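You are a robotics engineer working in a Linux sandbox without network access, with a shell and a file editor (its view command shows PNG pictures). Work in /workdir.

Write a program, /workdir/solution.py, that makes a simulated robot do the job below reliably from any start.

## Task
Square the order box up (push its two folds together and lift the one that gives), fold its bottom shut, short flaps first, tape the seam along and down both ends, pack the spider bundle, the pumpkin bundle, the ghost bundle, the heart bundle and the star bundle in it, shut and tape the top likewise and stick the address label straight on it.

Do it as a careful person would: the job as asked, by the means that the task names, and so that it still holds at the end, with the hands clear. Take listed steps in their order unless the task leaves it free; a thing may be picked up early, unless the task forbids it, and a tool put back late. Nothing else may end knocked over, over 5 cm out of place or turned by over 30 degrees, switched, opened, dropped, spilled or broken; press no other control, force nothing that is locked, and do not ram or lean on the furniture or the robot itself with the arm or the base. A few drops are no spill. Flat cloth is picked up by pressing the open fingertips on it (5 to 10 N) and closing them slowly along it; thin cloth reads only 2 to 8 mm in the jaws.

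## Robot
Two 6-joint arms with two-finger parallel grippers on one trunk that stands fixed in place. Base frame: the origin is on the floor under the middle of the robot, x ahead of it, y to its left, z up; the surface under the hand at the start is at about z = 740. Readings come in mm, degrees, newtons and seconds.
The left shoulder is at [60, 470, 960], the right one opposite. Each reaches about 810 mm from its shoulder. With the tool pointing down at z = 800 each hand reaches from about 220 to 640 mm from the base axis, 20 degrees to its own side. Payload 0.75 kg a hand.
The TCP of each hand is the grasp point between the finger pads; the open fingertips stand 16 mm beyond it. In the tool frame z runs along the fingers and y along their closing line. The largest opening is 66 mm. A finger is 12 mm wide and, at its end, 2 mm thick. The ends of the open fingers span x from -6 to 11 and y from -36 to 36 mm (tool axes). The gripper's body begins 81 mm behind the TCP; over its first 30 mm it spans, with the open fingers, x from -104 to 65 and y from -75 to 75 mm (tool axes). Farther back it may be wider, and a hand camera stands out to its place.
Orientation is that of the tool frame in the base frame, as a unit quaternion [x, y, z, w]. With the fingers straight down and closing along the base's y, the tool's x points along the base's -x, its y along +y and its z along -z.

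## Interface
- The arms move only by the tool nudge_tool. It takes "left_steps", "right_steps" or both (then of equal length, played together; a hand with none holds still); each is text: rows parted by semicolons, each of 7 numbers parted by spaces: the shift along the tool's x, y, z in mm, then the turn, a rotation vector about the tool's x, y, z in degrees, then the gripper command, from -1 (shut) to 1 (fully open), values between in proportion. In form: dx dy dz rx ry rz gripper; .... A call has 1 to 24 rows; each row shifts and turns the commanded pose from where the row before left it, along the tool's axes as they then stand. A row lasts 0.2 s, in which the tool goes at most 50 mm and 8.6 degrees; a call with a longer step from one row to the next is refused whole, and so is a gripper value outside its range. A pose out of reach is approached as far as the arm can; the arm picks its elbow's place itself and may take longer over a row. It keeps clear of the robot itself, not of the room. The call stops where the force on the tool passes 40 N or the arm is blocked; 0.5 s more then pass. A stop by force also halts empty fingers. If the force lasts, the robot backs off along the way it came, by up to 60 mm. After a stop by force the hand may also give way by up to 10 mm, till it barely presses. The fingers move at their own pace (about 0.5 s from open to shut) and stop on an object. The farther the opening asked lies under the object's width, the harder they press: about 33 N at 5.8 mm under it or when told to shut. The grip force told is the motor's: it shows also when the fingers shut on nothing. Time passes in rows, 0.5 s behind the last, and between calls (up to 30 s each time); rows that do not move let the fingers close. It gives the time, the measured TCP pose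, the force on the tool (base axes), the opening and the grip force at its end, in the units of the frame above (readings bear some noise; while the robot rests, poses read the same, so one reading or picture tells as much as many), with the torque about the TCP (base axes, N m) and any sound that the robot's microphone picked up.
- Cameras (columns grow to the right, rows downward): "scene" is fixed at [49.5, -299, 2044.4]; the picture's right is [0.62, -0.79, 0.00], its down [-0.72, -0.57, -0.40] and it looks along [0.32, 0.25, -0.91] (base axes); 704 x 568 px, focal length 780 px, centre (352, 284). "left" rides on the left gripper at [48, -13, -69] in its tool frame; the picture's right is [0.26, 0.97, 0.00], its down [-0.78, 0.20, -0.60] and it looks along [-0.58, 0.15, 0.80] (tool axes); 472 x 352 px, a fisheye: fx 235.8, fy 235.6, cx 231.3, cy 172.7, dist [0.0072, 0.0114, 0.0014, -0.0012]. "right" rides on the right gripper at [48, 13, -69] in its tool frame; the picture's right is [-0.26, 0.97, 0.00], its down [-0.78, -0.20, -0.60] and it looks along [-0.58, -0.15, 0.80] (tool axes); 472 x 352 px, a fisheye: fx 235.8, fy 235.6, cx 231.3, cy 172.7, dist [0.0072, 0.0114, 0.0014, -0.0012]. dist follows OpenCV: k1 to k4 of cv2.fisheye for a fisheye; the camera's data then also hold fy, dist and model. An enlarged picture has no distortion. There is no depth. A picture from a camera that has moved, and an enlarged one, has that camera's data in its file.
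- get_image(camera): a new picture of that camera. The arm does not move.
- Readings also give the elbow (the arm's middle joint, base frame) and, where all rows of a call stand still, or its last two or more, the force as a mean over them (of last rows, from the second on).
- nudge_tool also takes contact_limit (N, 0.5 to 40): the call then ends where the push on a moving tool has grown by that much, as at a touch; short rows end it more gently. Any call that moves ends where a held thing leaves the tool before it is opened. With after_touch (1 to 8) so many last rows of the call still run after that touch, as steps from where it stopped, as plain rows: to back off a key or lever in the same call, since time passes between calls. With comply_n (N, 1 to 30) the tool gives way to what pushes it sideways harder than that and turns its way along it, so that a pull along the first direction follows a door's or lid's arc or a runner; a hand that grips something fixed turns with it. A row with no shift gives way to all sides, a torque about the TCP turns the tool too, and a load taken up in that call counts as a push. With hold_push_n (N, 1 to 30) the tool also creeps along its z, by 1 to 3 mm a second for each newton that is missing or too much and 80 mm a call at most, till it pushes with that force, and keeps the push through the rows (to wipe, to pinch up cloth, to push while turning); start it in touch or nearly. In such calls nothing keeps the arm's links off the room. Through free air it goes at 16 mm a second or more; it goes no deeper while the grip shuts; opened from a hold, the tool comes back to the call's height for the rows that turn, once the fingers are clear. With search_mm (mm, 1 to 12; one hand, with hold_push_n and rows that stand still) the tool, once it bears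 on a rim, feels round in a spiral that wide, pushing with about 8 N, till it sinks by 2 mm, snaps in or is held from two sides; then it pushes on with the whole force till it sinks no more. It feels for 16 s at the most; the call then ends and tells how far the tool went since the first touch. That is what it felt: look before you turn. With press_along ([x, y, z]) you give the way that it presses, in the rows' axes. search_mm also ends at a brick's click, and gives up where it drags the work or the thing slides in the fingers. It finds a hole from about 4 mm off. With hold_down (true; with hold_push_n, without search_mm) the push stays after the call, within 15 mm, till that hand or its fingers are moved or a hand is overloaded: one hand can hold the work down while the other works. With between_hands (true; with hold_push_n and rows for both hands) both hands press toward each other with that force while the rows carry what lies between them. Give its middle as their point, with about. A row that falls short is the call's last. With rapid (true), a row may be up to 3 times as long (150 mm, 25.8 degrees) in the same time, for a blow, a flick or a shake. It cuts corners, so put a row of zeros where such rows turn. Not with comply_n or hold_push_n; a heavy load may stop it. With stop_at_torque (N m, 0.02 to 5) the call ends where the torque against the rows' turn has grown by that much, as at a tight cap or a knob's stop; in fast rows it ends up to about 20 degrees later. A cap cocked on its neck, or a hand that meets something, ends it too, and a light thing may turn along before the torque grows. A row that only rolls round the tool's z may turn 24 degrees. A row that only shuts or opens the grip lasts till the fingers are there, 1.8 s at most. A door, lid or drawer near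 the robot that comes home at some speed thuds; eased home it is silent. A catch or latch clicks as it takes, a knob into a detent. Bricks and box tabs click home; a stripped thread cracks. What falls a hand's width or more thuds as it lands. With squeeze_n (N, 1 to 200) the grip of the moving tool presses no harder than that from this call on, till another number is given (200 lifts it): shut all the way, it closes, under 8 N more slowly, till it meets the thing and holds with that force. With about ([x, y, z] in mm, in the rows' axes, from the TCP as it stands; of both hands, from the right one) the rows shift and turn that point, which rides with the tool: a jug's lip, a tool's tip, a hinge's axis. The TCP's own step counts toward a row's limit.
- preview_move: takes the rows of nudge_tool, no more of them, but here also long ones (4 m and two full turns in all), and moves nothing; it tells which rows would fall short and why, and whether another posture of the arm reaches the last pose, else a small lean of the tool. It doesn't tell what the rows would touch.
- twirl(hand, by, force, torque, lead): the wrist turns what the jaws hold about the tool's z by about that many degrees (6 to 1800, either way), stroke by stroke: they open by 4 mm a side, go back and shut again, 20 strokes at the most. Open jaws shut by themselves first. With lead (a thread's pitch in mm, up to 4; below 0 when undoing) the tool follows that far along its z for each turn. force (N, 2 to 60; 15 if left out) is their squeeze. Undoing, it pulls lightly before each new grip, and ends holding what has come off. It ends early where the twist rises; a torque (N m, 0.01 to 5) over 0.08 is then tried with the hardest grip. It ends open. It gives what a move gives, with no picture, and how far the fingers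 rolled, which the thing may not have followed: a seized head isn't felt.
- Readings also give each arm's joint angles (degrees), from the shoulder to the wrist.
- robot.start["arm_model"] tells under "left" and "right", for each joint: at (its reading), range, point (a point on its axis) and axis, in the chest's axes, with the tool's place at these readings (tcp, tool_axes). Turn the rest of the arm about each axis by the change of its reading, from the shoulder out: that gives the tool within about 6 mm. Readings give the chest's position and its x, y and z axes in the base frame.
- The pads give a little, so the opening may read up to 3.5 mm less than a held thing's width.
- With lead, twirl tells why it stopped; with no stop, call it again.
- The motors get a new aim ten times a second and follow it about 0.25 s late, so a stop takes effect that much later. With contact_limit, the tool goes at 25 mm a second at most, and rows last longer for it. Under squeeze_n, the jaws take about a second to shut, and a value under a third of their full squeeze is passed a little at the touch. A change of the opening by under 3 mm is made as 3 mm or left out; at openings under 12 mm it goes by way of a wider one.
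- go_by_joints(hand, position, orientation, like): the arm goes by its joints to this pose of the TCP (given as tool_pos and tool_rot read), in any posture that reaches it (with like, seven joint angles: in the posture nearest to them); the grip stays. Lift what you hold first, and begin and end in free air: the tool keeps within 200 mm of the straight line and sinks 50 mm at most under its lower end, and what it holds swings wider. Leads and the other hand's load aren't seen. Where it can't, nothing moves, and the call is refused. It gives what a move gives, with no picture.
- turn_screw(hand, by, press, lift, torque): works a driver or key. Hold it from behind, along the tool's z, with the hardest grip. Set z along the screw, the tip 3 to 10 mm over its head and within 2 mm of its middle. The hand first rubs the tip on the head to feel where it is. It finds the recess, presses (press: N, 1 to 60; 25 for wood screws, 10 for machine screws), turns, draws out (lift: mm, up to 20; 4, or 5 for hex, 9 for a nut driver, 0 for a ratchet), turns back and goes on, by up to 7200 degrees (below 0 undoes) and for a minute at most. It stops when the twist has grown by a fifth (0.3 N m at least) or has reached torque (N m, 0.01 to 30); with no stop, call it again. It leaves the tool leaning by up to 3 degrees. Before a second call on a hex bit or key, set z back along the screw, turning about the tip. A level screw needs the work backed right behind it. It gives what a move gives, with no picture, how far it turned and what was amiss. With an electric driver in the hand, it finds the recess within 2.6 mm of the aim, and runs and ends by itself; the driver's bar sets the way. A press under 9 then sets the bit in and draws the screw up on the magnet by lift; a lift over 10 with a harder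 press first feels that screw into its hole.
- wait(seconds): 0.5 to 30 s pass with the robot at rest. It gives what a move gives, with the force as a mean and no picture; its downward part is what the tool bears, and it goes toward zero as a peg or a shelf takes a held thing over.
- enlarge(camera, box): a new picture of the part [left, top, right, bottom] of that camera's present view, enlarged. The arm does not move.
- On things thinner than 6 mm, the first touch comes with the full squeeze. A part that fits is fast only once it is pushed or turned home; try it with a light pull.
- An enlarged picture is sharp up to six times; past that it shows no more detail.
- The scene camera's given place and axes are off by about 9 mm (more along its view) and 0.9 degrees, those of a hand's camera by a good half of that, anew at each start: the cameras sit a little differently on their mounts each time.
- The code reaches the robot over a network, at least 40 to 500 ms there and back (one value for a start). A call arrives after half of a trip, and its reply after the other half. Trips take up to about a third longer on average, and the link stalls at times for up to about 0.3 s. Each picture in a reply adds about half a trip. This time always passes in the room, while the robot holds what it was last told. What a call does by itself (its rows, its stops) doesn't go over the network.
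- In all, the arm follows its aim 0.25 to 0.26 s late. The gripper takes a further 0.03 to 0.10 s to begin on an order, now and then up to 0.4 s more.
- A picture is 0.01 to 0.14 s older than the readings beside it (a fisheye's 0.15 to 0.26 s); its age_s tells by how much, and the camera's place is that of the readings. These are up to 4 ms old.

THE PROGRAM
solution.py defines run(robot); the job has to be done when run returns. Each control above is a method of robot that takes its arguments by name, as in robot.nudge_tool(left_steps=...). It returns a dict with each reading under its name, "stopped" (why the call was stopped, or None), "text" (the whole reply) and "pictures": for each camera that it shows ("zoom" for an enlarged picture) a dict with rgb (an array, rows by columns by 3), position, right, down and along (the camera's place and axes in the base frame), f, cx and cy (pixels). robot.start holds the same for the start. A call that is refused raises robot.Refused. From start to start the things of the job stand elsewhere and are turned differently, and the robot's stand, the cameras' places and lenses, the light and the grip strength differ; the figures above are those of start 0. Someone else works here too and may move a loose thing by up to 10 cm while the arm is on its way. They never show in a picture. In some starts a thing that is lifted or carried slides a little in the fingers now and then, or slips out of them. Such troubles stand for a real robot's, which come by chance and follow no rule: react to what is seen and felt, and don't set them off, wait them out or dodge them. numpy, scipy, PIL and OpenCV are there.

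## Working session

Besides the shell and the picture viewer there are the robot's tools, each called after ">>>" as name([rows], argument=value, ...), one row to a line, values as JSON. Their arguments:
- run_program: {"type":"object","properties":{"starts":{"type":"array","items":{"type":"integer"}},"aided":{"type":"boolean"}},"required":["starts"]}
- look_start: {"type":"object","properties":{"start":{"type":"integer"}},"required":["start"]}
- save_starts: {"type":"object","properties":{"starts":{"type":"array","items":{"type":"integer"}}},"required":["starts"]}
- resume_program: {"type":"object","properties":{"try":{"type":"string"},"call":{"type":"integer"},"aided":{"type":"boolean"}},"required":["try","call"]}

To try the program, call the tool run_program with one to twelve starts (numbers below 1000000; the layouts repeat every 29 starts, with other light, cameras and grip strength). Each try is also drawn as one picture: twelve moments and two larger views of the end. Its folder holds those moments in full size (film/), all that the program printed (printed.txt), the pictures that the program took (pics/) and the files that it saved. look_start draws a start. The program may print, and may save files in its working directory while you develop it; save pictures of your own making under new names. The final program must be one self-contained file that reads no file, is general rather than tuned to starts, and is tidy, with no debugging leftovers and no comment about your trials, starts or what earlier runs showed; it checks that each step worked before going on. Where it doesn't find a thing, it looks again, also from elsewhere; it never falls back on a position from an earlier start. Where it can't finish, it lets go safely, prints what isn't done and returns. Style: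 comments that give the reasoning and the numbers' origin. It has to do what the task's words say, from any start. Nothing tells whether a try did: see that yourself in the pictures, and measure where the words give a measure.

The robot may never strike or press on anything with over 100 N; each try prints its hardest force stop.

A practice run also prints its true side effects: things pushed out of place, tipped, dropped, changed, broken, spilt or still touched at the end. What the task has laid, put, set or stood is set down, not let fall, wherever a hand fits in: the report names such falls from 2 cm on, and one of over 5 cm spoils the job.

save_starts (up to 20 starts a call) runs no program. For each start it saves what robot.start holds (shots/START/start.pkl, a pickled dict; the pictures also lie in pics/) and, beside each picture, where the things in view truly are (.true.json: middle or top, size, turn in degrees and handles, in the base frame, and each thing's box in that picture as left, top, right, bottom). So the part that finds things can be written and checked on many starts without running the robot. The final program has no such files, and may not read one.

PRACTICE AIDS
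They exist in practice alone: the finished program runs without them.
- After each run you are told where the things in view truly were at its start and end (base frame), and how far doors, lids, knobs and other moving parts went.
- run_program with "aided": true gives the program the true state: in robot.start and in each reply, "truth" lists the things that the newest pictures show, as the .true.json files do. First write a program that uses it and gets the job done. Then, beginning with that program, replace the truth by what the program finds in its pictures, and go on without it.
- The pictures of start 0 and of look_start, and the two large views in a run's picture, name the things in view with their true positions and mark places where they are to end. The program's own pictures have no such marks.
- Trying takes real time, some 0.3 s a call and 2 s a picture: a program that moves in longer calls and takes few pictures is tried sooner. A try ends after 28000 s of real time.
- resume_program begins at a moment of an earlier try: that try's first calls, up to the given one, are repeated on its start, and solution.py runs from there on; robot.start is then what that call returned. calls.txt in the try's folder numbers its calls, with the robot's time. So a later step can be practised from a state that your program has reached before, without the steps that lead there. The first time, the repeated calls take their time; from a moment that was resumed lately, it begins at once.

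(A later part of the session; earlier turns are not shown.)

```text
truly, at the end (base frame, mm): order box middle [483.0, -140.0, 787.0], turned -82.0 degrees; spider bundle middle [450.0, 19.0, 755.0], turned -78.0 degrees; order box inside top [407.0, -151.0, 748.0], turned -82.0 degrees; pumpkin bundle middle [311.0, 230.0, 769.0], turned 7.0 degrees; ghost bundle middle [404.0, 242.0, 769.0], turned 7.0 degrees; heart bundle middle [323.0, 136.0, 769.0], turned 7.0 degrees; star bundle middle [417.0, 148.0, 769.0], turned 7.0 degrees; address label middle [649.0, -312.0, 815.0], turned -86.0 degrees; order box right top flap middle [423.0, -264.0, 867.0], turned to 1.3 degrees (shut 90.0, open 0.0); order box left top flap middle [391.0, -44.0, 867.0], turned to 1.4 degrees (shut 90.0, open 0.0); order box left wall middle [391.0, -43.0, 787.0], turned to 87.8 degrees (shut 90.0, open 0.0); order box right wall middle [423.0, -264.0, 787.0], turned to 87.8 degrees (shut 90.0, open 0.0); order box back top flap middle [332.0, -168.0, 871.0], turned to 0.3 degrees (shut 90.0, open 0.0); order box front top flap middle [484.0, -140.0, 871.0], turned to -1.4 degrees (shut 90.0, open 0.0); order box right bottom flap middle [417.0, -227.0, 745.0], turned to 89.7 degrees (shut 90.0, open 0.0); order box left bottom flap middle [398.0, -81.0, 745.0], turned to 89.7 degrees (shut 90.0, open 0.0)
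truly, parts that move: order box left bottom flap turns from 90 (shut) to 0 (open) degrees: 0 at the start, -40.2 to 139.5 on the way, 89.7 at the end; order box front bottom flap turns from 90 (shut) to 0 (open) degrees: 0 at the start, 0 to 90.4 on the way, 90 at the end; order box left wall turns from 90 (shut) to 0 (open) degrees: 2 at the start, 2 to 135 on the way, 87.8 at the end; order box back bottom flap turns from 90 (shut) to 0 (open) degrees: 0 at the start, -4.5 to 90.4 on the way, 90 at the end; order box back wall turns from 90 (shut) to 0 (open) degrees: 178 at the start, 45 to 178 on the way, 92.2 at the end; order box left top flap turns from 90 (shut) to 0 (open) degrees: 0 at the start, -2.7 to 9.3 on the way, 1.4 at the end; order box front top flap turns from 90 (shut) to 0 (open) degrees: 0 at the start, -1.6 to 4.2 on the way, -1.4 at the end; order box back top flap turns from 90 (shut) to 0 (open) degrees: 0 at the start, 0 to 8.4 on the way, 0.3 at the end
349 stopped in row 3 (right hand): the force on the tool passed its limit at 42 N (the readings are from after the stop); the commanded pose is now the measured one; trying again ['attempt', 'stow', 'take_bundle']
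370 the fingers have missed a short flap; trying again ['attempt', 'g', 'carry_open_box']
391 the fingers have missed a short flap; trying again ['attempt', 'g', 'carry_open_box']
412 the fingers have missed a short flap; trying again ['attempt', 'g', 'carry_open_box']
433 FAILED pack the spider bundle Trouble('the fingers have missed a short flap') [('attempt', 2275), ('g', 2594), ('carry_open_box', 2255), ('pinch_short_flaps', 1942)]
6@325

start 36: the program ran to its end; ended at 963 s after 538 calls; force stops 6, the hardest at 51 N; side effects: order carton back is still touched; order carton left is still touched; order carton right is still touched; picture: runs/075_start36/film.png
truly, at the start (base frame, mm): spider bundle middle [604.0, 50.0, 769.0], turned -98.0 degrees; order box inside top [433.0, -171.0, 818.0], turned -111.0 degrees; pumpkin bundle middle [519.0, 109.0, 769.0], turned -98.0 degrees; ghost bundle middle [506.0, 16.0, 769.0], turned -98.0 degrees; heart bundle middle [425.0, 122.0, 769.0], turned -98.0 degrees; star bundle middle [412.0, 29.0, 769.0], turned -98.0 degrees; address label middle [623.0, -391.0, 815.0], turned -89.0 degrees; order box front bottom flap middle [392.0, -154.0, 742.0], turned to 0.0 degrees (shut 90.0, open 0.0); order box left bottom flap middle [409.0, -123.0, 748.0], turned to 0.0 degrees (shut 90.0, open 0.0); order box left wall middle [483.0, -152.0, 748.0], turned to 2.0 degrees (shut 90.0, open 0.0); order box back bottom flap middle [337.0, -294.0, 751.0], turned to 0.0 degrees (shut 90.0, open 0.0); order box back wall middle [415.0, -325.0, 751.0], turned to 178.0 degrees (shut 90.0, open 0.0); order box left top flap middle [557.0, -182.0, 748.0], turned to 0.0 degrees (shut 90.0,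 open 0.0); order box front top flap middle [548.0, -216.0, 742.0], turned to 0.0 degrees (shut 90.0, open 0.0); order box back top flap middle [493.0, -355.0, 751.0], turned to 0.0 degrees (shut 90.0, open 0.0); order picking board middle [510.0, 63.0, 747.0], turned -98.0 degrees
truly, at the end (base frame, mm): order box middle [403.0, -182.0, 809.0], turned -96.0 degrees; spider bundle middle [604.0, 50.0, 769.0], turned -98.0 degrees; order box inside top [368.0, -131.0, 869.0], turned -96.0 degrees; pumpkin bundle middle [519.0, 109.0, 769.0], turned -98.0 degrees; ghost bundle middle [506.0, 16.0, 769.0], turned -98.0 degrees; heart bundle middle [425.0, 122.0, 769.0], turned -98.0 degrees; star bundle middle [412.0, 29.0, 769.0], turned -98.0 degrees; address label middle [623.0, -391.0, 815.0], turned -89.0 degrees; order box left wall middle [406.0, -150.0, 792.0], turned to 2.0 degrees (shut 90.0, open 0.0); order box back wall middle [392.0, -293.0, 908.0], turned to 178.0 degrees (shut 90.0, open 0.0); order box right bottom flap middle [309.0, -317.0, 925.0], turned to 0.0 degrees (shut 90.0, open 0.0); order box left bottom flap middle [327.0, -142.0, 792.0], turned to -0.0 degrees (shut 90.0, open 0.0); order box back bottom flap middle [309.0, -285.0, 908.0], turned to 0.1 degrees (shut 90.0, open 0.0); order box left top flap middle [486.0, -158.0, 793.0], turned to -0.1 degrees (shut 90.0, open 0.0); order box back top flap middle [475.0, -302.0, 908.0], turned to 0.1 degrees (shut 90.0, open 0.0); order box front bottom flap middle [320.0, -173.0, 809.0], turned to 0.2 degrees (shut 90.0, open 0.0)
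truly, parts that move: order box front bottom flap turns from 90 (shut) to 0 (open) degrees: 0 at the start, -0.1 to 0.8 on the way, 0.2 at the end; order box left bottom flap turns from 90 (shut) to 0 (open) degrees: 0 at the start, 0 to 0.5 on the way, -0 at the end; order box left wall turns from 90 (shut) to 0 (open) degrees: 2 at the start, 2 to 80.4 on the way, 2 at the end; order box back bottom flap turns from 90 (shut) to 0 (open) degrees: 0 at the start, 0 to 0.1 on the way, 0.1 at the end; order box back wall turns from 90 (shut) to 0 (open) degrees: 178 at the start, 99.6 to 178 on the way, 178 at the end; order box left top flap turns from 90 (shut) to 0 (open) degrees: 0 at the start, -0.1 to 0 on the way, -0.1 at the end; order box front top flap turns from 90 (shut) to 0 (open) degrees: 0 at the start, 0 to 1.3 on the way, 0.4 at the end; order box back top flap turns from 90 (shut) to 0 (open) degrees: 0 at the start, 0 to 0.1 on the way, 0.1 at the end
86 stopped in row 8 (right hand): the force on the tool passed its limit at 42 N (the readings are from after the stop); the commanded pose is now the measured one; trying again ['attempt', 'bend_walls', 'go']
146 the box has fallen shut; trying again ['attempt', 'bend_walls']
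210 stopped in row 8 (right hand): the force on the tool passed its limit at 43 N (the readings are from after the stop); the commanded pose is now the measured one; trying again ['attempt', 'bend_walls', 'go']
275 stopped in row 7 (right hand): the force on the tool passed its limit at 45 N (the readings are from after the stop); the commanded pose is now the measured one; trying again ['attempt', 'bend_walls', 'go']
339 stopped in row 7 (right hand): the force on the tool passed its limit at 46 N (the readings are from after the stop); the commanded pose is now the measured one; trying again ['attempt', 'bend_walls', 'go']
406 stopped in row 7 (right hand): the force on the tool passed its limit at 46 N (the readings are from after the stop); the commanded pose is now the measured one; trying again ['attempt', 'bend_walls', 'go']
473 the fingers have missed the fold; trying again ['attempt', 'bend_walls']
538 FAILED square the box up Stopped('stopped in row 8 (right hand): the force on the tool passed its limit at 51 N (the readings are from after the stop); the commanded pose is now the measured one') [('bend_walls', 1850), ('go', 782), ('play', 2528), ('play', 805)]
1@32

start 37: the program ran to its end; ended at 511 s after 278 calls; force stops 4, the hardest at 50 N; side effects: none; picture: runs/075_start37/film.png
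truly, at the start (base frame, mm): spider bundle middle [534.0, 93.0, 769.0], turned -91.0 degrees; order box inside top [415.0, -198.0, 818.0], turned -120.0 degrees; pumpkin bundle middle [442.0, 141.0, 769.0], turned -91.0 degrees; ghost bundle middle [441.0, 47.0, 769.0], turned -91.0 degrees; heart bundle middle [347.0, 141.0, 769.0], turned -91.0 degrees; star bundle middle [346.0, 47.0, 769.0], turned -91.0 degrees; address label middle [639.0, -380.0, 815.0], turned -88.0 degrees; order box left bottom flap middle [398.0, -147.0, 748.0], turned to 0.0 degrees (shut 90.0, open 0.0); order box front bottom flap middle [377.0, -175.0, 742.0], turned to 0.0 degrees (shut 90.0, open 0.0); order box left wall middle [467.0, -187.0, 748.0], turned to 2.0 degrees (shut 90.0, open 0.0); order box back bottom flap middle [301.0, -304.0, 751.0], turned to 0.0 degrees (shut 90.0, open 0.0); order box back wall middle [373.0, -347.0, 751.0], turned to 178.0 degrees (shut 90.0, open 0.0); order picking board middle [439.0, 94.0, 747.0], turned -91.0 degrees; order box left top flap middle [536.0, -228.0, 748.0], turned to 0.0 degrees (shut 90.0, open 0.0); order box front top flap middle [521.0, -260.0, 742.0], turned to 0.0 degrees (shut 90.0, open 0.0); order box back top flap middle [445.0, -389.0, 751.0], turned to 0.0 degrees (shut 90.0, open 0.0)
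truly, at the end (base frame, mm): order box middle [386.0, -375.0, 858.0], turned 70.0 degrees; spider bundle middle [534.0, 93.0, 769.0], turned -91.0 degrees; order box inside top [348.0, -362.0, 781.0], turned 70.0 degrees; pumpkin bundle middle [442.0, 141.0, 769.0], turned -91.0 degrees; ghost bundle middle [440.0, 46.0, 769.0], turned -91.0 degrees; heart bundle middle [347.0, 141.0, 769.0], turned -91.0 degrees; star bundle middle [346.0, 47.0, 769.0], turned -91.0 degrees; address label middle [639.0, -380.0, 815.0], turned -88.0 degrees; order box front bottom flap middle [307.0, -347.0, 857.0], turned to 1.3 degrees (shut 90.0, open 0.0); order box left bottom flap middle [290.0, -406.0, 799.0], turned to 0.9 degrees (shut 90.0, open 0.0); order box left wall middle [365.0, -433.0, 798.0], turned to 48.5 degrees (shut 90.0, open 0.0); order box front top flap middle [464.0, -404.0, 857.0], turned to 1.2 degrees (shut 90.0, open 0.0); order box right bottom flap middle [365.0, -197.0, 801.0], turned to -0.1 degrees (shut 90.0, open 0.0); order box left top flap middle [440.0, -461.0, 798.0], turned to 0.0 degrees (shut 90.0, open 0.0); order box right wall middle [441.0, -224.0, 801.0], turned to 48.5 degrees (shut 90.0, open 0.0); order picking board middle [439.0, 94.0, 747.0], turned -91.0 degrees
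truly, parts that move: order box left bottom flap turns from 90 (shut) to 0 (open) degrees: 0 at the start, 0 to 0.9 on the way, 0.9 at the end; order box front bottom flap turns from 90 (shut) to 0 (open) degrees: 0 at the start, 0 to 1.4 on the way, 1.3 at the end; order box left wall turns from 90 (shut) to 0 (open) degrees: 2 at the start, 2 to 117.5 on the way, 48.5 at the end; order box back bottom flap turns from 90 (shut) to 0 (open) degrees: 0 at the start, 0 to 0.1 on the way, 0.1 at the end; order box back wall turns from 90 (shut) to 0 (open) degrees: 178 at the start, 62.6 to 178 on the way, 95.6 at the end; order box left top flap turns from 90 (shut) to 0 (open) degrees: 0 at the start, 0 to 0 on the way, 0 at the end; order box front top flap turns from 90 (shut) to 0 (open) degrees: 0 at the start, 0 to 1.3 on the way, 1.2 at the end; order box back top flap turns from 90 (shut) to 0 (open) degrees: 0 at the start, 0 to 0.1 on the way, 0.1 at the end
87 stopped in row 7 (right hand): the force on the tool passed its limit at 45 N (the readings are from after the stop); the commanded pose is now the measured one; trying again ['attempt', 'bend_walls', 'go']
124 stopped in row 8 (right hand): the force on the tool passed its limit at 45 N (the readings are from after the stop); the commanded pose is now the measured one; trying again ['attempt', 'bend_walls', 'go']
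186 stopped in row 5 (right hand): the force on the tool passed its limit at 50 N (the readings are from after the stop); the commanded pose is now the measured one; trying again ['attempt', 'bend_walls', 'go']
224 stopped in row 6 (right hand): the force on the tool passed its limit at 50 N (the readings are from after the stop); the commanded pose is now the measured one; trying again ['attempt', 'bend_walls', 'go']
264 the fingers have missed the fold; trying again ['attempt', 'bend_walls']
278 FAILED square the box up Trouble('the box is not to be found') [('run', 2550), ('square_up', 1766), ('again', 1725), ('find_box', 1408)]
1@34

start 38: the program ran to its end; ended at 884 s after 488 calls; force stops 7, the hardest at 49 N; side effects: order carton right is still touched; order carton back is still touched; order carton left is still touched; picture: runs/075_start38/film.png
truly, at the start (base frame, mm): spider bundle middle [348.0, 57.0, 769.0], turned -179.0 degrees; order box inside top [535.0, -129.0, 818.0], turned -159.0 degrees; pumpkin bundle middle [394.0, 150.0, 769.0], turned -179.0 degrees; ghost bundle middle [300.0, 148.0, 769.0], turned -179.0 degrees; heart bundle middle [393.0, 245.0, 769.0], turned -179.0 degrees; star bundle middle [299.0, 243.0, 769.0], turned -179.0 degrees; address label middle [632.0, -390.0, 815.0], turned -90.0 degrees; order picking board middle [347.0, 152.0, 747.0], turned -179.0 degrees; order box back bottom flap middle [379.0, -141.0, 751.0], turned to 0.0 degrees (shut 90.0, open 0.0); order box right bottom flap middle [348.0, -157.0, 744.0], turned to -0.0 degrees (shut 90.0, open 0.0); order box back wall middle [409.0, -219.0, 751.0], turned to 178.0 degrees (shut 90.0, open 0.0); dust cap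 middle [535.0, 260.0, 760.0], turned -90.0 degrees; spacer ring middle [535.0, 330.0, 764.0], turned -90.0 degrees; order box back top flap middle [439.0, -298.0, 751.0], turned to 0.0 degrees (shut 90.0, open 0.0); order box front bottom flap middle [520.0, -88.0, 742.0], turned to 0.0 degrees (shut 90.0, open 0.0); focus lens middle [600.0, 260.0, 763.0], turned -90.0 degrees
truly, at the end (base frame, mm): order box middle [422.0, -200.0, 765.0], turned -94.0 degrees; spider bundle middle [348.0, 57.0, 769.0], turned -179.0 degrees; order box inside top [385.0, -181.0, 841.0], turned -94.0 degrees; pumpkin bundle middle [394.0, 150.0, 769.0], turned -179.0 degrees; ghost bundle middle [300.0, 148.0, 769.0], turned -179.0 degrees; heart bundle middle [393.0, 245.0, 769.0], turned -179.0 degrees; star bundle middle [299.0, 243.0, 769.0], turned -179.0 degrees; address label middle [632.0, -390.0, 815.0], turned -90.0 degrees; order box right wall middle [414.0, -337.0, 859.0], turned to 55.5 degrees (shut 90.0, open 0.0); order box left wall middle [428.0, -119.0, 814.0], turned to 55.5 degrees (shut 90.0, open 0.0); order box back wall middle [421.0, -256.0, 908.0], turned to 124.5 degrees (shut 90.0, open 0.0); order box right bottom flap middle [335.0, -332.0, 860.0], turned to 0.0 degrees (shut 90.0, open 0.0); order box right top flap middle [494.0, -343.0, 857.0], turned to -0.0 degrees (shut 90.0, open 0.0); order box left top flap middle [508.0, -124.0, 813.0], turned to -0.0 degrees (shut 90.0, open 0.0); order box left bottom flap middle [349.0, -114.0, 816.0], turned to 0.4 degrees (shut 90.0, open 0.0); order box back bottom flap middle [337.0, -251.0, 909.0], turned to 0.1 degrees (shut 90.0, open 0.0)
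truly, parts that move: order box back bottom flap turns from 90 (shut) to 0 (open) degrees: 0 at the start, 0 to 0.1 on the way, 0.1 at the end; order box right bottom flap turns from 90 (shut) to 0 (open) degrees: -0 at the start, -0.2 to -0 on the way, 0 at the end; order box back wall turns from 90 (shut) to 0 (open) degrees: 178 at the start, 104.3 to 178 on the way, 124.5 at the end; order box back top flap turns from 90 (shut) to 0 (open) degrees: 0 at the start, 0 to 0.1 on the way, 0.1 at the end; order box front bottom flap turns from 90 (shut) to 0 (open) degrees: 0 at the start, -0.1 to 0.3 on the way, 0.1 at the end; order box left bottom flap turns from 90 (shut) to 0 (open) degrees: 0 at the start, 0 to 0.6 on the way, 0.4 at the end; order box left wall turns from 90 (shut) to 0 (open) degrees: 2 at the start, 2 to 75.7 on the way, 55.5 at the end; order box front top flap turns from 90 (shut) to 0 (open) degrees: 0 at the start, 0 to 1.3 on the way, 0.4 at the end
95 stopped in row 8 (right hand): the force on the tool passed its limit at 44 N (the readings are from after the stop); the commanded pose is now the measured one; trying again ['attempt', 'bend_walls', 'go']
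132 stopped in row 8 (right hand): the force on the tool passed its limit at 47 N (the readings are from after the stop); the commanded pose is now the measured one; trying again ['attempt', 'bend_walls', 'go']
195 stopped in row 7 (right hand): the force on the tool passed its limit at 46 N (the readings are from after the stop); the commanded pose is now the measured one; trying again ['attempt', 'bend_walls', 'go']
256 stopped in row 6 (right hand): the force on the tool passed its limit at 47 N (the readings are from after the stop); the commanded pose is now the measured one; trying again ['attempt', 'bend_walls', 'go']
307 the fold did not give; trying again ['attempt', 'open_folds']
359 stopped in row 6 (right hand): the force on the tool passed its limit at 49 N (the readings are from after the stop); the commanded pose is now the measured one; trying again ['attempt', 'bend_walls', 'go']
424 stopped in row 7 (right hand): the force on the tool passed its limit at 47 N (the readings are from after the stop); the commanded pose is now the measured one; trying again ['attempt', 'bend_walls', 'go']
488 FAILED square the box up Stopped('stopped in row 6 (right hand): the force on the tool passed its limit at 49 N (the readings are from after the stop); the commanded pose is now the measured one') [('bend_walls', 1850), ('go', 782), ('play', 2528), ('play', 805)]
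1@33

start 40: the program ran to its end; ended at 1091 s after 528 calls; force stops 4, the hardest at 40 N; side effects: order carton right is still touched; order carton back is still touched; order carton left is still touched; picture: runs/075_start40/film.png
truly, at the start (base frame, mm): order box middle [417.0, 3.0, 742.0], turned -90.0 degrees; spider bundle middle [490.0, 295.0, 769.0], turned -90.0 degrees; order box inside top [377.0, 3.0, 818.0], turned -90.0 degrees; pumpkin bundle middle [398.0, 342.0, 769.0], turned -90.0 degrees; ghost bundle middle [398.0, 248.0, 769.0], turned -90.0 degrees; heart bundle middle [303.0, 342.0, 769.0], turned -90.0 degrees; star bundle middle [303.0, 248.0, 769.0], turned -90.0 degrees; address label middle [571.0, -184.0, 815.0], turned -96.0 degrees; order picking board middle [395.0, 295.0, 747.0], turned -90.0 degrees; order box left bottom flap middle [337.0, 39.0, 748.0], turned to 0.0 degrees (shut 90.0, open 0.0); order box front bottom flap middle [333.0, 4.0, 742.0], turned to 0.0 degrees (shut 90.0, open 0.0); order box left wall middle [417.0, 38.0, 748.0], turned to 2.0 degrees (shut 90.0, open 0.0); order box back bottom flap middle [332.0, -146.0, 751.0], turned to 0.0 degrees (shut 90.0, open 0.0); dust cap middle [485.0, 460.0, 760.0], turned -90.0 degrees; order box back wall middle [416.0, -147.0, 751.0], turned to 178.0 degrees (shut 90.0, open 0.0); order box left top flap middle [497.0, 38.0, 748.0], turned to 0.0 degrees (shut 90.0, open 0.0)
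truly, at the end (base frame, mm): order box middle [377.0, 6.0, 770.0], turned -87.0 degrees; spider bundle middle [490.0, 295.0, 769.0], turned -90.0 degrees; order box inside top [338.0, 24.0, 845.0], turned -87.0 degrees; pumpkin bundle middle [398.0, 342.0, 769.0], turned -90.0 degrees; ghost bundle middle [398.0, 248.0, 769.0], turned -90.0 degrees; heart bundle middle [303.0, 342.0, 769.0], turned -90.0 degrees; star bundle middle [303.0, 248.0, 769.0], turned -90.0 degrees; address label middle [571.0, -184.0, 815.0], turned -96.0 degrees; order box left wall middle [374.0, 95.0, 817.0], turned to 60.3 degrees (shut 90.0, open 0.0); order box right wall middle [384.0, -121.0, 872.0], turned to 60.2 degrees (shut 90.0, open 0.0); order box back wall middle [382.0, -32.0, 918.0], turned to 119.8 degrees (shut 90.0, open 0.0); order box left top flap middle [454.0, 99.0, 815.0], turned to -0.2 degrees (shut 90.0, open 0.0); order box right bottom flap middle [304.0, -124.0, 873.0], turned to 0.1 degrees (shut 90.0, open 0.0); order box left bottom flap middle [294.0, 92.0, 819.0], turned to -0.2 degrees (shut 90.0, open 0.0); order box right top flap middle [464.0, -117.0, 870.0], turned to 0.8 degrees (shut 90.0, open 0.0); order box back bottom flap middle [298.0, -35.0, 921.0], turned to -0.4 degrees (shut 90.0, open 0.0)
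truly, parts that move: order box left bottom flap turns from 90 (shut) to 0 (open) degrees: 0 at the start, -5 to 0 on the way, -0.2 at the end; order box front bottom flap turns from 90 (shut) to 0 (open) degrees: 0 at the start, 0 to 0.8 on the way, 0.3 at the end; order box left wall turns from 90 (shut) to 0 (open) degrees: 2 at the start, 2 to 76.7 on the way, 60.3 at the end; order box back bottom flap turns from 90 (shut) to 0 (open) degrees: 0 at the start, -0.8 to 0.1 on the way, -0.4 at the end; order box back wall turns from 90 (shut) to 0 (open) degrees: 178 at the start, 103.3 to 178 on the way, 119.8 at the end; order box left top flap turns from 90 (shut) to 0 (open) degrees: 0 at the start, -0.2 to 0 on the way, -0.2 at the end; order box front top flap turns from 90 (shut) to 0 (open) degrees: 0 at the start, 0 to 1.4 on the way, 0.5 at the end; order box back top flap turns from 90 (shut) to 0 (open) degrees: 0 at the start, -1.2 to 0 on the way, -0.5 at the end
78 stopped in row 8 (right hand): the force on the tool passed its limit at 40 N (the readings are from after the stop); the commanded pose is now the measured one; trying again ['attempt', 'bend_walls', 'go']
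139 stopped in row 8 (right hand): the force on the tool passed its limit at 40 N (the readings are from after the stop); the commanded pose is now the measured one; trying again ['attempt', 'bend_walls', 'go']
212 the fingers have missed the fold; trying again ['attempt', 'bend_walls']
284 stopped in row 8 (right hand): the force on the tool passed its limit at 40 N (the readings are from after the stop); the commanded pose is now the measured one; trying again ['attempt', 'bend_walls', 'go']
340 the box does not look as it should; trying again ['attempt', 'bend_walls', 'see']
403 the fingers have missed the fold; trying again ['attempt', 'bend_walls']
464 stopped in row 8 (right hand): the force on the tool passed its limit at 40 N (the readings are from after the stop); the commanded pose is now the measured one; trying again ['attempt', 'bend_walls', 'go']
528 FAILED square the box up Trouble('the fingers have missed the fold') [('square_up', 1766), ('again', 1726), ('attempt', 1764), ('bend_walls', 1853)]
1@31

start 43: the program ran to its end; ended at 1021 s after 528 calls; force stops 5, the hardest at 41 N; side effects: order carton right is still touched; order carton back is still touched; order carton left is still touched; picture: runs/075_start43/film.png
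truly, at the start (base frame, mm): spider bundle middle [592.0, 190.0, 769.0], turned -89.0 degrees; order box inside top [443.0, -61.0, 818.0], turned -95.0 degrees; pumpkin bundle middle [499.0, 235.0, 769.0], turned -89.0 degrees; ghost bundle middle [501.0, 141.0, 769.0], turned -89.0 degrees; heart bundle middle [404.0, 233.0, 769.0], turned -89.0 degrees; star bundle middle [406.0, 139.0, 769.0], turned -89.0 degrees; address label middle [665.0, -283.0, 815.0], turned -90.0 degrees; order box back bottom flap middle [387.0, -207.0, 751.0], turned to 0.0 degrees (shut 90.0, open 0.0); order box front bottom flap middle [399.0, -57.0, 742.0], turned to 0.0 degrees (shut 90.0, open 0.0); order box left bottom flap middle [406.0, -23.0, 748.0], turned to 0.0 degrees (shut 90.0, open 0.0); order picking board middle [497.0, 188.0, 747.0], turned -89.0 degrees; order box back wall middle [470.0, -214.0, 751.0], turned to 178.0 degrees (shut 90.0, open 0.0); order box left wall middle [486.0, -29.0, 748.0], turned to 2.0 degrees (shut 90.0, open 0.0); dust cap middle [585.0, 360.0, 760.0], turned -90.0 degrees; order box left top flap middle [566.0, -36.0, 748.0], turned to 0.0 degrees (shut 90.0, open 0.0); order box back top flap middle [554.0, -221.0, 751.0], turned to 0.0 degrees (shut 90.0, open 0.0)
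truly, at the end (base frame, mm): order box middle [458.0, -103.0, 775.0], turned -88.0 degrees; spider bundle middle [592.0, 190.0, 769.0], turned -89.0 degrees; order box inside top [420.0, -82.0, 849.0], turned -88.0 degrees; pumpkin bundle middle [499.0, 235.0, 769.0], turned -89.0 degrees; ghost bundle middle [501.0, 141.0, 769.0], turned -89.0 degrees; heart bundle middle [404.0, 233.0, 769.0], turned -89.0 degrees; star bundle middle [406.0, 139.0, 769.0], turned -89.0 degrees; address label middle [665.0, -283.0, 815.0], turned -90.0 degrees; order box right wall middle [466.0, -233.0, 879.0], turned to 54.4 degrees (shut 90.0, open 0.0); order box left wall middle [457.0, -19.0, 816.0], turned to 54.4 degrees (shut 90.0, open 0.0); order box back wall middle [464.0, -149.0, 920.0], turned to 125.6 degrees (shut 90.0, open 0.0); order box right bottom flap middle [386.0, -236.0, 881.0], turned to -0.0 degrees (shut 90.0, open 0.0); order box left top flap middle [537.0, -16.0, 814.0], turned to -0.1 degrees (shut 90.0, open 0.0); order box right top flap middle [546.0, -230.0, 876.0], turned to -0.0 degrees (shut 90.0, open 0.0); order box left bottom flap middle [377.0, -22.0, 819.0], turned to 0.4 degrees (shut 90.0, open 0.0); order box back bottom flap middle [381.0, -152.0, 923.0], turned to 0.1 degrees (shut 90.0, open 0.0)
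truly, parts that move: order box back bottom flap turns from 90 (shut) to 0 (open) degrees: 0 at the start, 0 to 0.1 on the way, 0.1 at the end; order box front bottom flap turns from 90 (shut) to 0 (open) degrees: 0 at the start, 0 to 0.4 on the way, 0 at the end; order box left bottom flap turns from 90 (shut) to 0 (open) degrees: 0 at the start, 0 to 0.4 on the way, 0.4 at the end; order box back wall turns from 90 (shut) to 0 (open) degrees: 178 at the start, 97.1 to 178 on the way, 125.6 at the end; order box left wall turns from 90 (shut) to 0 (open) degrees: 2 at the start, 2 to 82.9 on the way, 54.4 at the end; order box left top flap turns from 90 (shut) to 0 (open) degrees: 0 at the start, -0.1 to 0 on the way, -0.1 at the end; order box back top flap turns from 90 (shut) to 0 (open) degrees: 0 at the start, 0 to 0.1 on the way, 0.1 at the end; order box front top flap turns from 90 (shut) to 0 (open) degrees: 0 at the start, 0 to 1.3 on the way, 0.4 at the end
83 the fingers have missed the fold; trying again ['attempt', 'bend_walls']
149 the fingers have missed the fold; trying again ['attempt', 'bend_walls']
213 stopped in row 8 (right hand): the force on the tool passed its limit at 40 N (the readings are from after the stop); the commanded pose is now the measured one; trying again ['attempt', 'bend_walls', 'go']
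277 stopped in row 8 (right hand): the force on the tool passed its limit at 40 N (the readings are from after the stop); the commanded pose is now the measured one; trying again ['attempt', 'bend_walls', 'go']
342 the fingers have missed the fold; trying again ['attempt', 'bend_walls']
406 the fingers have missed the fold; trying again ['attempt', 'bend_walls']
467 stopped in row 7 (right hand): the force on the tool passed its limit at 41 N (the readings are from after the stop); the commanded pose is now the measured one; trying again ['attempt', 'bend_walls', 'go']
528 FAILED square the box up Stopped('stopped in row 8 (right hand): the force on the tool passed its limit at 40 N (the readings are from after the stop); the commanded pose is now the measured one') [('bend_walls', 1850), ('go', 782), ('play', 2528), ('play', 805)]
1@31

start 48: the program ran to its end; ended at 1030 s after 585 calls; force stops 5, the hardest at 40 N; side effects: none; picture: runs/075_start48/film.png
truly, at the start (base frame, mm): spider bundle middle [544.0, 229.0, 769.0], turned -97.0 degrees; order box inside top [424.0, -8.0, 818.0], turned -91.0 degrees; pumpkin bundle middle [459.0, 287.0, 769.0], turned -97.0 degrees; ghost bundle middle [446.0, 194.0, 769.0], turned -97.0 degrees; heart bundle middle [364.0, 299.0, 769.0], turned -97.0 degrees; star bundle middle [352.0, 206.0, 769.0], turned -97.0 degrees; address label middle [654.0, -234.0, 815.0], turned -113.0 degrees; order box back bottom flap middle [377.0, -157.0, 751.0], turned to 0.0 degrees (shut 90.0, open 0.0); order box front bottom flap middle [379.0, -8.0, 742.0], turned to 0.0 degrees (shut 90.0, open 0.0); order box left bottom flap middle [384.0, 28.0, 748.0], turned to 0.0 degrees (shut 90.0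, open 0.0); order box back wall middle [461.0, -159.0, 751.0], turned to 178.0 degrees (shut 90.0, open 0.0); order box left wall middle [464.0, 26.0, 748.0], turned to 2.0 degrees (shut 90.0, open 0.0); order picking board middle [450.0, 241.0, 747.0], turned -97.0 degrees; order box back top flap middle [544.0, -160.0, 751.0], turned to 0.0 degrees (shut 90.0, open 0.0); order box front top flap middle [547.0, -10.0, 742.0], turned to 0.0 degrees (shut 90.0, open 0.0); order box left top flap middle [544.0, 25.0, 748.0], turned to 0.0 degrees (shut 90.0, open 0.0)
truly, at the end (base frame, mm): order box middle [377.0, -14.0, 742.0], turned -91.0 degrees; spider bundle middle [544.0, 229.0, 769.0], turned -97.0 degrees; order box inside top [337.0, -14.0, 818.0], turned -91.0 degrees; pumpkin bundle middle [459.0, 287.0, 769.0], turned -97.0 degrees; ghost bundle middle [446.0, 194.0, 769.0], turned -97.0 degrees; heart bundle middle [364.0, 299.0, 769.0], turned -97.0 degrees; star bundle middle [352.0, 206.0, 769.0], turned -97.0 degrees; address label middle [654.0, -234.0, 815.0], turned -113.0 degrees; order box back bottom flap middle [293.0, -35.0, 894.0], turned to 0.1 degrees (shut 90.0, open 0.0); order box right bottom flap middle [296.0, -136.0, 817.0], turned to 0.0 degrees (shut 90.0, open 0.0); order box back wall middle [377.0, -36.0, 894.0], turned to 98.3 degrees (shut 90.0, open 0.0); order box left bottom flap middle [298.0, 88.0, 818.0], turned to 0.0 degrees (shut 90.0, open 0.0); order box front bottom flap middle [293.0, -13.0, 742.0], turned to 0.1 degrees (shut 90.0, open 0.0); order box right wall middle [375.0, -137.0, 818.0], turned to 81.7 degrees (shut 90.0, open 0.0); order box left wall middle [378.0, 87.0, 818.0], turned to 81.7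 degrees (shut 90.0, open 0.0); order box back top flap middle [461.0, -37.0, 894.0], turned to 0.1 degrees (shut 90.0, open 0.0)
truly, parts that move: order box back bottom flap turns from 90 (shut) to 0 (open) degrees: 0 at the start, 0 to 0.1 on the way, 0.1 at the end; order box front bottom flap turns from 90 (shut) to 0 (open) degrees: 0 at the start, 0 to 0.2 on the way, 0.1 at the end; order box left bottom flap turns from 90 (shut) to 0 (open) degrees: 0 at the start, 0 to 0 on the way, 0 at the end; order box back wall turns from 90 (shut) to 0 (open) degrees: 178 at the start, 45 to 178 on the way, 98.3 at the end; order box left wall turns from 90 (shut) to 0 (open) degrees: 2 at the start, 2 to 135 on the way, 81.7 at the end; order box back top flap turns from 90 (shut) to 0 (open) degrees: 0 at the start, 0 to 0.1 on the way, 0.1 at the end; order box front top flap turns from 90 (shut) to 0 (open) degrees: 0 at the start, 0 to 1.3 on the way, 1.1 at the end; order box left top flap turns from 90 (shut) to 0 (open) degrees: 0 at the start, -0.2 to 0 on the way, -0.2 at the end
90 stopped in row 8 (right hand): the force on the tool passed its limit at 40 N (the readings are from after the stop); the commanded pose is now the measured one; trying again ['attempt', 'bend_walls', 'go']
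163 the fingers have missed the fold; trying again ['attempt', 'bend_walls']
236 stopped in row 8 (right hand): the force on the tool passed its limit at 40 N (the readings are from after the stop); the commanded pose is now the measured one; trying again ['attempt', 'bend_walls', 'go']
297 the fingers have missed the fold; trying again ['attempt', 'bend_walls']
350 stopped in row 1 (left hand): the force on the tool passed its limit at 40 N (the readings are from after the stop); the commanded pose is now the measured one; trying again ['attempt', 'open_folds', 'go']
399 stopped in row 7 (right hand): the force on the tool passed its limit at 40 N (the readings are from after the stop); the commanded pose is now the measured one; trying again ['attempt', 'bend_walls', 'go']
461 the fingers have missed the fold; trying again ['attempt', 'bend_walls']
542 the fingers have missed the flap; trying again ['stand_up']
564 the fingers have missed the flap; trying again ['stand_up']
585 FAILED stand it bottom up Trouble('the fingers have missed the flap') [('run', 2550), ('<lambda>', 1694), ('again', 1726), ('stand_up', 1890)]
2@535

start 49: the program ran to its end; ended at 838 s after 403 calls; force stops 6, the hardest at 57 N; side effects: order carton right is still touched; order carton left is still touched; picture: runs/075_start49/film.png
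truly, at the start (base frame, mm): order box middle [411.0, -187.0, 742.0], turned -113.0 degrees; spider bundle middle [531.0, 97.0, 769.0], turned -91.0 degrees; order box inside top [375.0, -172.0, 818.0], turned -113.0 degrees; pumpkin bundle middle [439.0, 145.0, 769.0], turned -91.0 degrees; ghost bundle middle [438.0, 51.0, 769.0], turned -91.0 degrees; heart bundle middle [344.0, 146.0, 769.0], turned -91.0 degrees; star bundle middle [343.0, 52.0, 769.0], turned -91.0 degrees; address label middle [579.0, -416.0, 815.0], turned -68.0 degrees; order box left bottom flap middle [351.0, -123.0, 748.0], turned to 0.0 degrees (shut 90.0, open 0.0); order box front bottom flap middle [334.0, -154.0, 742.0], turned to 0.0 degrees (shut 90.0, open 0.0); order box left wall middle [425.0, -155.0, 748.0], turned to 2.0 degrees (shut 90.0, open 0.0); order picking board middle [436.0, 98.0, 747.0], turned -91.0 degrees; order box back bottom flap middle [275.0, -292.0, 751.0], turned to 0.0 degrees (shut 90.0, open 0.0); order box back wall middle [353.0, -325.0, 751.0], turned to 178.0 degrees (shut 90.0, open 0.0); order box left top flap middle [498.0, -186.0, 748.0], turned to 0.0 degrees (shut 90.0, open 0.0); order box front top flap middle [488.0, -220.0, 742.0], turned to 0.0 degrees (shut 90.0, open 0.0)
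truly, at the end (base frame, mm): order box middle [404.0, -204.0, 760.0], turned -91.0 degrees; spider bundle middle [531.0, 97.0, 769.0], turned -91.0 degrees; order box inside top [364.0, -190.0, 836.0], turned -91.0 degrees; pumpkin bundle middle [439.0, 145.0, 769.0], turned -91.0 degrees; ghost bundle middle [438.0, 51.0, 769.0], turned -91.0 degrees; heart bundle middle [344.0, 146.0, 769.0], turned -91.0 degrees; star bundle middle [343.0, 52.0, 769.0], turned -91.0 degrees; address label middle [579.0, -416.0, 815.0], turned -68.0 degrees; order box left wall middle [405.0, -148.0, 797.0], turned to 33.8 degrees (shut 90.0, open 0.0); order box right wall middle [401.0, -368.0, 830.0], turned to 33.8 degrees (shut 90.0, open 0.0); order box left bottom flap middle [325.0, -147.0, 796.0], turned to 0.2 degrees (shut 90.0, open 0.0); order box left top flap middle [485.0, -150.0, 797.0], turned to -0.1 degrees (shut 90.0, open 0.0); order box right bottom flap middle [321.0, -366.0, 830.0], turned to 0.4 degrees (shut 90.0, open 0.0); order box right top flap middle [481.0, -369.0, 830.0], turned to 0.3 degrees (shut 90.0, open 0.0); order box front bottom flap middle [320.0, -202.0, 760.0], turned to 0.2 degrees (shut 90.0, open 0.0); order box front top flap middle [487.0, -205.0, 760.0], turned to 1.0 degrees (shut 90.0, open 0.0)
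truly, parts that move: order box left bottom flap turns from 90 (shut) to 0 (open) degrees: 0 at the start, -9.4 to 0.5 on the way, 0.2 at the end; order box front bottom flap turns from 90 (shut) to 0 (open) degrees: 0 at the start, -0.1 to 10.3 on the way, 0.2 at the end; order box left wall turns from 90 (shut) to 0 (open) degrees: 2 at the start, 2 to 76.7 on the way, 33.8 at the end; order box back bottom flap turns from 90 (shut) to 0 (open) degrees: 0 at the start, -9.4 to 0 on the way, -0.7 at the end; order box back wall turns from 90 (shut) to 0 (open) degrees: 178 at the start, 103.3 to 178 on the way, 146.2 at the end; order box left top flap turns from 90 (shut) to 0 (open) degrees: 0 at the start, -0.2 to 0 on the way, -0.1 at the end; order box front top flap turns from 90 (shut) to 0 (open) degrees: 0 at the start, 0 to 1.3 on the way, 1 at the end; order box back top flap turns from 90 (shut) to 0 (open) degrees: 0 at the start, -11.2 to 0 on the way, -0.7 at the end
87 stopped in row 6 (right hand): the force on the tool passed its limit at 49 N (the readings are from after the stop); the commanded pose is now the measured one; trying again ['attempt', 'bend_walls', 'go']
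109 stopped in row 3 (right hand): the force on the tool passed its limit at 57 N (the readings are from after the stop); the commanded pose is now the measured one; trying again ['attempt', 'make_room', 'go']
174 stopped in row 6 (right hand): the force on the tool passed its limit at 52 N (the readings are from after the stop); the commanded pose is now the measured one; trying again ['attempt', 'bend_walls', 'go']
196 stopped in row 3 (right hand): the force on the tool passed its limit at 54 N (the readings are from after the stop); the commanded pose is now the measured one; trying again ['attempt', 'make_room', 'go']
270 stopped in row 5 (right hand): the force on the tool passed its limit at 51 N (the readings are from after the stop); the commanded pose is now the measured one; trying again ['attempt', 'bend_walls', 'go']
303 the box does not look as it should; trying again ['attempt', 'bend_walls', 'see']
370 stopped in row 5 (right hand): the force on the tool passed its limit at 49 N (the readings are from after the stop); the commanded pose is now the measured one; trying again ['attempt', 'bend_walls', 'go']
403 FAILED square the box up Trouble('the box does not look as it should') [('again', 1726), ('attempt', 1764), ('bend_walls', 1840), ('see', 1376)]
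1@35

start 53: the program ran to its end; ended at 797 s after 377 calls; force stops 5, the hardest at 54 N; side effects: order carton back is still touched; picture: runs/075_start53/film.png
truly, at the start (base frame, mm): order box middle [389.0, -120.0, 742.0], turned -109.0 degrees; spider bundle middle [513.0, 160.0, 769.0], turned -87.0 degrees; order box inside top [352.0, -107.0, 818.0], turned -109.0 degrees; pumpkin bundle middle [419.0, 202.0, 769.0], turned -87.0 degrees; ghost bundle middle [424.0, 108.0, 769.0], turned -87.0 degrees; heart bundle middle [324.0, 197.0, 769.0], turned -87.0 degrees; star bundle middle [329.0, 103.0, 769.0], turned -87.0 degrees; address label middle [590.0, -340.0, 815.0], turned -78.0 degrees; order box front bottom flap middle [310.0, -93.0, 742.0], turned to 0.0 degrees (shut 90.0, open 0.0); order box left bottom flap middle [325.0, -61.0, 748.0], turned to 0.0 degrees (shut 90.0, open 0.0); order box back bottom flap middle [261.0, -235.0, 751.0], turned to 0.0 degrees (shut 90.0, open 0.0); order box left wall middle [401.0, -87.0, 748.0], turned to 2.0 degrees (shut 90.0, open 0.0); order box back wall middle [341.0, -262.0, 751.0], turned to 178.0 degrees (shut 90.0, open 0.0); order picking board middle [418.0, 155.0, 747.0], turned -87.0 degrees; order box left top flap middle [476.0, -113.0, 748.0], turned to 0.0 degrees (shut 90.0, open 0.0); order box front top flap middle [469.0, -147.0, 742.0], turned to 0.0 degrees (shut 90.0, open 0.0)
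truly, at the end (base frame, mm): order box middle [374.0, -170.0, 742.0], turned -89.0 degrees; spider bundle middle [513.0, 160.0, 769.0], turned -87.0 degrees; order box inside top [334.0, -171.0, 818.0], turned -89.0 degrees; pumpkin bundle middle [419.0, 202.0, 769.0], turned -87.0 degrees; ghost bundle middle [424.0, 108.0, 769.0], turned -87.0 degrees; heart bundle middle [324.0, 197.0, 769.0], turned -87.0 degrees; star bundle middle [329.0, 103.0, 769.0], turned -87.0 degrees; address label middle [590.0, -340.0, 815.0], turned -78.0 degrees; order box right wall middle [376.0, -355.0, 747.0], turned to 4.0 degrees (shut 90.0, open 0.0); order box back wall middle [376.0, -320.0, 756.0], turned to 176.0 degrees (shut 90.0, open 0.0); order box right bottom flap middle [297.0, -356.0, 748.0], turned to 0.9 degrees (shut 90.0, open 0.0); order box left wall middle [373.0, -135.0, 751.0], turned to 4.0 degrees (shut 90.0, open 0.0); order box back bottom flap middle [292.0, -321.0, 757.0], turned to -1.1 degrees (shut 90.0, open 0.0); order box back top flap middle [460.0, -318.0, 757.0], turned to -0.9 degrees (shut 90.0, open 0.0); red tape gun middle [406.0, -548.0, 769.0], turned 7.0 degrees; order box left bottom flap middle [293.0, -136.0, 751.0], turned to 0.4 degrees (shut 90.0, open 0.0)
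truly, parts that move: order box front bottom flap turns from 90 (shut) to 0 (open) degrees: 0 at the start, 0 to 9.7 on the way, -0 at the end; order box left bottom flap turns from 90 (shut) to 0 (open) degrees: 0 at the start, -8.8 to 0.4 on the way, 0.4 at the end; order box back bottom flap turns from 90 (shut) to 0 (open) degrees: 0 at the start, -8.6 to 0 on the way, -1.1 at the end; order box left wall turns from 90 (shut) to 0 (open) degrees: 2 at the start, 2 to 75.9 on the way, 4 at the end; order box back wall turns from 90 (shut) to 0 (open) degrees: 178 at the start, 104.1 to 178 on the way, 176 at the end; order box left top flap turns from 90 (shut) to 0 (open) degrees: 0 at the start, -0.4 to 0 on the way, -0.4 at the end; order box front top flap turns from 90 (shut) to 0 (open) degrees: 0 at the start, 0 to 1.3 on the way, 0.8 at the end; order box back top flap turns from 90 (shut) to 0 (open) degrees: 0 at the start, -9.9 to 0 on the way, -0.9 at the end
95 stopped in row 8 (right hand): the force on the tool passed its limit at 41 N (the readings are from after the stop); the commanded pose is now the measured one; trying again ['attempt', 'bend_walls', 'go']
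133 the fingers have missed the fold; trying again ['attempt', 'bend_walls']
158 the box does not look as it should; trying again ['attempt', 'make_room', 'see']
221 stopped in row 8 (right hand): the force on the tool passed its limit at 40 N (the readings are from after the stop); the commanded pose is now the measured one; trying again ['attempt', 'bend_walls', 'go']
258 stopped in row 8 (right hand): the force on the tool passed its limit at 40 N (the readings are from after the stop); the commanded pose is now the measured one; trying again ['attempt', 'bend_walls', 'go']
295 stopped in row 8 (right hand): the force on the tool passed its limit at 45 N (the readings are from after the stop); the commanded pose is now the measured one; trying again ['attempt', 'bend_walls', 'go']
316 stopped in row 3 (right hand): the force on the tool passed its limit at 54 N (the readings are from after the stop); the commanded pose is now the measured one; trying again ['attempt', 'make_room', 'go']
377 FAILED square the box up Trouble('the fold did not give') [('square_up', 1766), ('again', 1726), ('attempt', 1763), ('open_folds', 1826)]
1@34

start 54: the program ran to its end; ended at 834 s after 476 calls; force stops 3, the hardest at 40 N; side effects: order carton right is still touched; order carton back is still touched; order carton left is still touched; picture: runs/075_start54/film.png
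truly, at the start (base frame, mm): spider bundle middle [481.0, 296.0, 769.0], turned -90.0 degrees; order box inside top [353.0, 62.0, 818.0], turned -114.0 degrees; pumpkin bundle middle [389.0, 343.0, 769.0], turned -90.0 degrees; ghost bundle middle [389.0, 249.0, 769.0], turned -90.0 degrees; heart bundle middle [294.0, 342.0, 769.0], turned -90.0 degrees; star bundle middle [294.0, 248.0, 769.0], turned -90.0 degrees; address label middle [569.0, -200.0, 815.0], turned -100.0 degrees; order box back bottom flap middle [252.0, -58.0, 751.0], turned to 0.0 degrees (shut 90.0, open 0.0); order box front bottom flap middle [312.0, 80.0, 742.0], turned to 0.0 degrees (shut 90.0, open 0.0); order box back wall middle [328.0, -91.0, 751.0], turned to 178.0 degrees (shut 90.0, open 0.0); order box left bottom flap middle [330.0, 110.0, 748.0], turned to 0.0 degrees (shut 90.0, open 0.0); order box left wall middle [403.0, 78.0, 748.0], turned to 2.0 degrees (shut 90.0, open 0.0); order box back top flap middle [405.0, -125.0, 751.0], turned to 0.0 degrees (shut 90.0, open 0.0); order box front top flap middle [466.0, 12.0, 742.0], turned to 0.0 degrees (shut 90.0, open 0.0); order box left top flap middle [476.0, 46.0, 748.0], turned to 0.0 degrees (shut 90.0, open 0.0); order picking board middle [386.0, 296.0, 747.0], turned -90.0 degrees
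truly, at the end (base frame, mm): order box middle [352.0, 19.0, 780.0], turned -86.0 degrees; spider bundle middle [481.0, 296.0, 769.0], turned -90.0 degrees; order box inside top [314.0, 42.0, 854.0], turned -86.0 degrees; pumpkin bundle middle [389.0, 343.0, 769.0], turned -90.0 degrees; ghost bundle middle [389.0, 249.0, 769.0], turned -90.0 degrees; heart bundle middle [294.0, 342.0, 769.0], turned -90.0 degrees; star bundle middle [294.0, 248.0, 769.0], turned -90.0 degrees; address label middle [569.0, -200.0, 815.0], turned -100.0 degrees; order box right wall middle [363.0, -110.0, 888.0], turned to 51.6 degrees (shut 90.0, open 0.0); order box left wall middle [349.0, 100.0, 816.0], turned to 51.6 degrees (shut 90.0, open 0.0); order box back wall middle [360.0, -29.0, 925.0], turned to 128.4 degrees (shut 90.0, open 0.0); order box right top flap middle [442.0, -106.0, 885.0], turned to 0.2 degrees (shut 90.0, open 0.0); order box right bottom flap middle [283.0, -114.0, 891.0], turned to 0.0 degrees (shut 90.0, open 0.0); order box left top flap middle [429.0, 104.0, 813.0], turned to -0.1 degrees (shut 90.0, open 0.0); order box left bottom flap middle [269.0, 97.0, 820.0], turned to -0.3 degrees (shut 90.0, open 0.0); order box back top flap middle [444.0, -24.0, 922.0], turned to -1.1 degrees (shut 90.0, open 0.0)
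truly, parts that move: order box back bottom flap turns from 90 (shut) to 0 (open) degrees: 0 at the start, 0 to 0.2 on the way, 0.2 at the end; order box front bottom flap turns from 90 (shut) to 0 (open) degrees: 0 at the start, 0 to 1.3 on the way, 0.6 at the end; order box back wall turns from 90 (shut) to 0 (open) degrees: 178 at the start, 104 to 178 on the way, 128.4 at the end; order box left bottom flap turns from 90 (shut) to 0 (open) degrees: 0 at the start, -0.4 to 0 on the way, -0.3 at the end; order box left wall turns from 90 (shut) to 0 (open) degrees: 2 at the start, 2 to 76 on the way, 51.6 at the end; order box back top flap turns from 90 (shut) to 0 (open) degrees: 0 at the start, -1.2 to 0.1 on the way, -1.1 at the end; order box front top flap turns from 90 (shut) to 0 (open) degrees: 0 at the start, 0 to 1.3 on the way, 0.4 at the end; order box left top flap turns from 90 (shut) to 0 (open) degrees: 0 at the start, -0.1 to 0 on the way, -0.1 at the end
68 the fold did not give; trying again ['attempt', 'open_folds']
107 the fold did not give; trying again ['attempt', 'open_folds']
158 stopped in row 8 (right hand): the force on the tool passed its limit at 40 N (the readings are from after the stop); the commanded pose is now the measured one; trying again ['attempt', 'bend_walls', 'go']
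223 the fingers have missed the fold; trying again ['attempt', 'bend_walls']
295 the fingers have missed the fold; trying again ['attempt', 'bend_walls']
355 stopped in row 8 (right hand): the force on the tool passed its limit at 40 N (the readings are from after the stop); the commanded pose is now the measured one; trying again ['attempt', 'bend_walls', 'go']
416 stopped in row 8 (right hand): the force on the tool passed its limit at 40 N (the readings are from after the stop); the commanded pose is now the measured one; trying again ['attempt', 'bend_walls', 'go']
476 FAILED square the box up Trouble('the fingers have missed the fold') [('square_up', 1766), ('again', 1726), ('attempt', 1764), ('bend_walls', 1853)]
1@31
```

```bash
cd /workdir; ./lg 075_29 2000 '^$' 200 | grep -E '^(7[4-9]|8[0-9]|9[01]) ' | cut -c1-190; echo; ./lg 075_31 2000 '^$' 200 | grep -E 'bend_walls|peek' | sed -n 3,16p | cut -c1-170
```

```text
74 attempt/open_folds l [394 67 741] err [0.6 -1.1 0.1] F [-5 31 14] w 0 | r [349 -301 748] err [-4.4 -1.2 0.8] F [-3 -31 0] w 0
75 attempt/open_folds l [394 67 741] err [1.2 -1.2 0.3] F [-3 28 10] w 0 | r [349 -298 774] err [-4. 1.8 1.9] F [-2 -24 -2] w 0
76 peek front [383. -43. 742.] yaw -97.0 tilt 0 b=167 l=13 r=13
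77 attempt/open_folds l [395 67 741] err [1.6 -1.7 0.2] F [-2 28 8] w 0 | r [356 -284 817] err [2. 9.4 10.1] F [-4 -17 4] w 0
78 peek front [385. -45. 742.] yaw -97.0 tilt 0 b=149 l=31 r=31
78 span [372.2 371. 370.8 369.1] 9.6
79 fit s ok 180 0.92 s1 [381.9 -46.5 -96.3] shear 33 [-3. 1. 2. 1.] | true front [385. -45. 742.] yaw -97.0 tilt 0 b=149 l=31 r=31
81 attempt/open_folds l [394 64 741] err [-0.5 -2.9 0.1] F [-1 7 3] w 0 | r [355 -297 797] err [0. -0.7 1.2] F [0 -2 3] w 0
82 attempt/open_folds r [351 -323 796] err [-0.6 -1.9 0.5] F [5 0 -4] w 0
83 attempt/open_folds r [352 -323 867] err [-0.1 -2.5 1.1] F [0 0 -3] w 0
84 attempt/bend_walls r [355 -294 873] err [-0.2 -1.2 -0.7] F [-4 -3 1] w 66
86 fit r+s ok 255 0.94 s2 [379.8 -52.8 -96. ] shear 23 [-3. -0. 2. 0.] | true front [382. -51. 742.] yaw -96.0 tilt 0 b=160 l=20 r=20
87 attempt/bend_walls r [353 -297 810] err [-0.8 0.1 -0. ] F [1 0 2] w 66
88 attempt/bend_walls r [358 -268 807] err [0.5 -0.9 -0.4] F [-4 -5 2] w 66
89 attempt/bend_walls r [370 -177 891] err [2.8 -2.5 1.4] F [-5 -11 4] w 66
90 peek front [383. -52. 758.] yaw -96.0 tilt 8 b=120 l=60 r=60
91 STOP stopped in row 8 (right hand): the force on the tool passed its limit at 40 N (the readings are from after the stop); the commanded pose is now the me
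91 attempt/bend_walls r [380 -158 923] err [0. 0. 0.] F [1 -1 5] w 66
91 stopped in row 8 (right hand): the force on the tool passed its limit at 40 N (the readings are from after the stop); the commanded pose is now the measured one; trying again ['attempt', 

76 attempt/bend_walls r [364 -362 875] err [-1.7 0.2 1. ] F [0 0 -4] w 66
79 attempt/bend_walls r [357 -365 805] err [-0.8 -0.1 -0.9] F [2 0 1] w 66
80 attempt/bend_walls r [365 -335 803] err [1.5 -0.3 -0.4] F [-4 -2 2] w 66
81 attempt/bend_walls r [381 -240 891] err [1. 1.9 1.1] F [-4 -3 0] w 66
82 peek front [403. -126. 750.] yaw -100.0 tilt 3 b=109 l=71 r=71
83 attempt/bend_walls r [387 -235 893] err [4.2 -6.2 3.2] F [-6 -18 16] w 66
84 peek front [406. -126. 744.] yaw -99.0 tilt 1 b=104 l=76 r=76
85 attempt/bend_walls l [395 97 869] err [0.9 -1.4 -1.4] F [4 -4 -2] w 0 | r [391 -183 892] err [0.3 3. -1.2] F [1 -3 13] w 66
88 bend_walls/park l [270 659 1004] err [-0.5 -1.3 4.3] F [3 3 1] w 66
89 attempt/bend_walls r [407 -100 854] err [-0.1 -3.8 3.4] F [-6 -9 16] w 66
90 peek b=45 l=135 r=135
91 attempt/bend_walls r [386 -202 899] err [-0.8 1.3 -3.7] F [4 4 0] w 66
92 attempt/bend_walls r [378 -251 992] err [-0.2 2.1 -0.7] F [0 0 -4] w 66
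106 peek front [300. -158. 861.] yaw -34.0 tilt 90 bb=6 b=102 l=78 r=78
```

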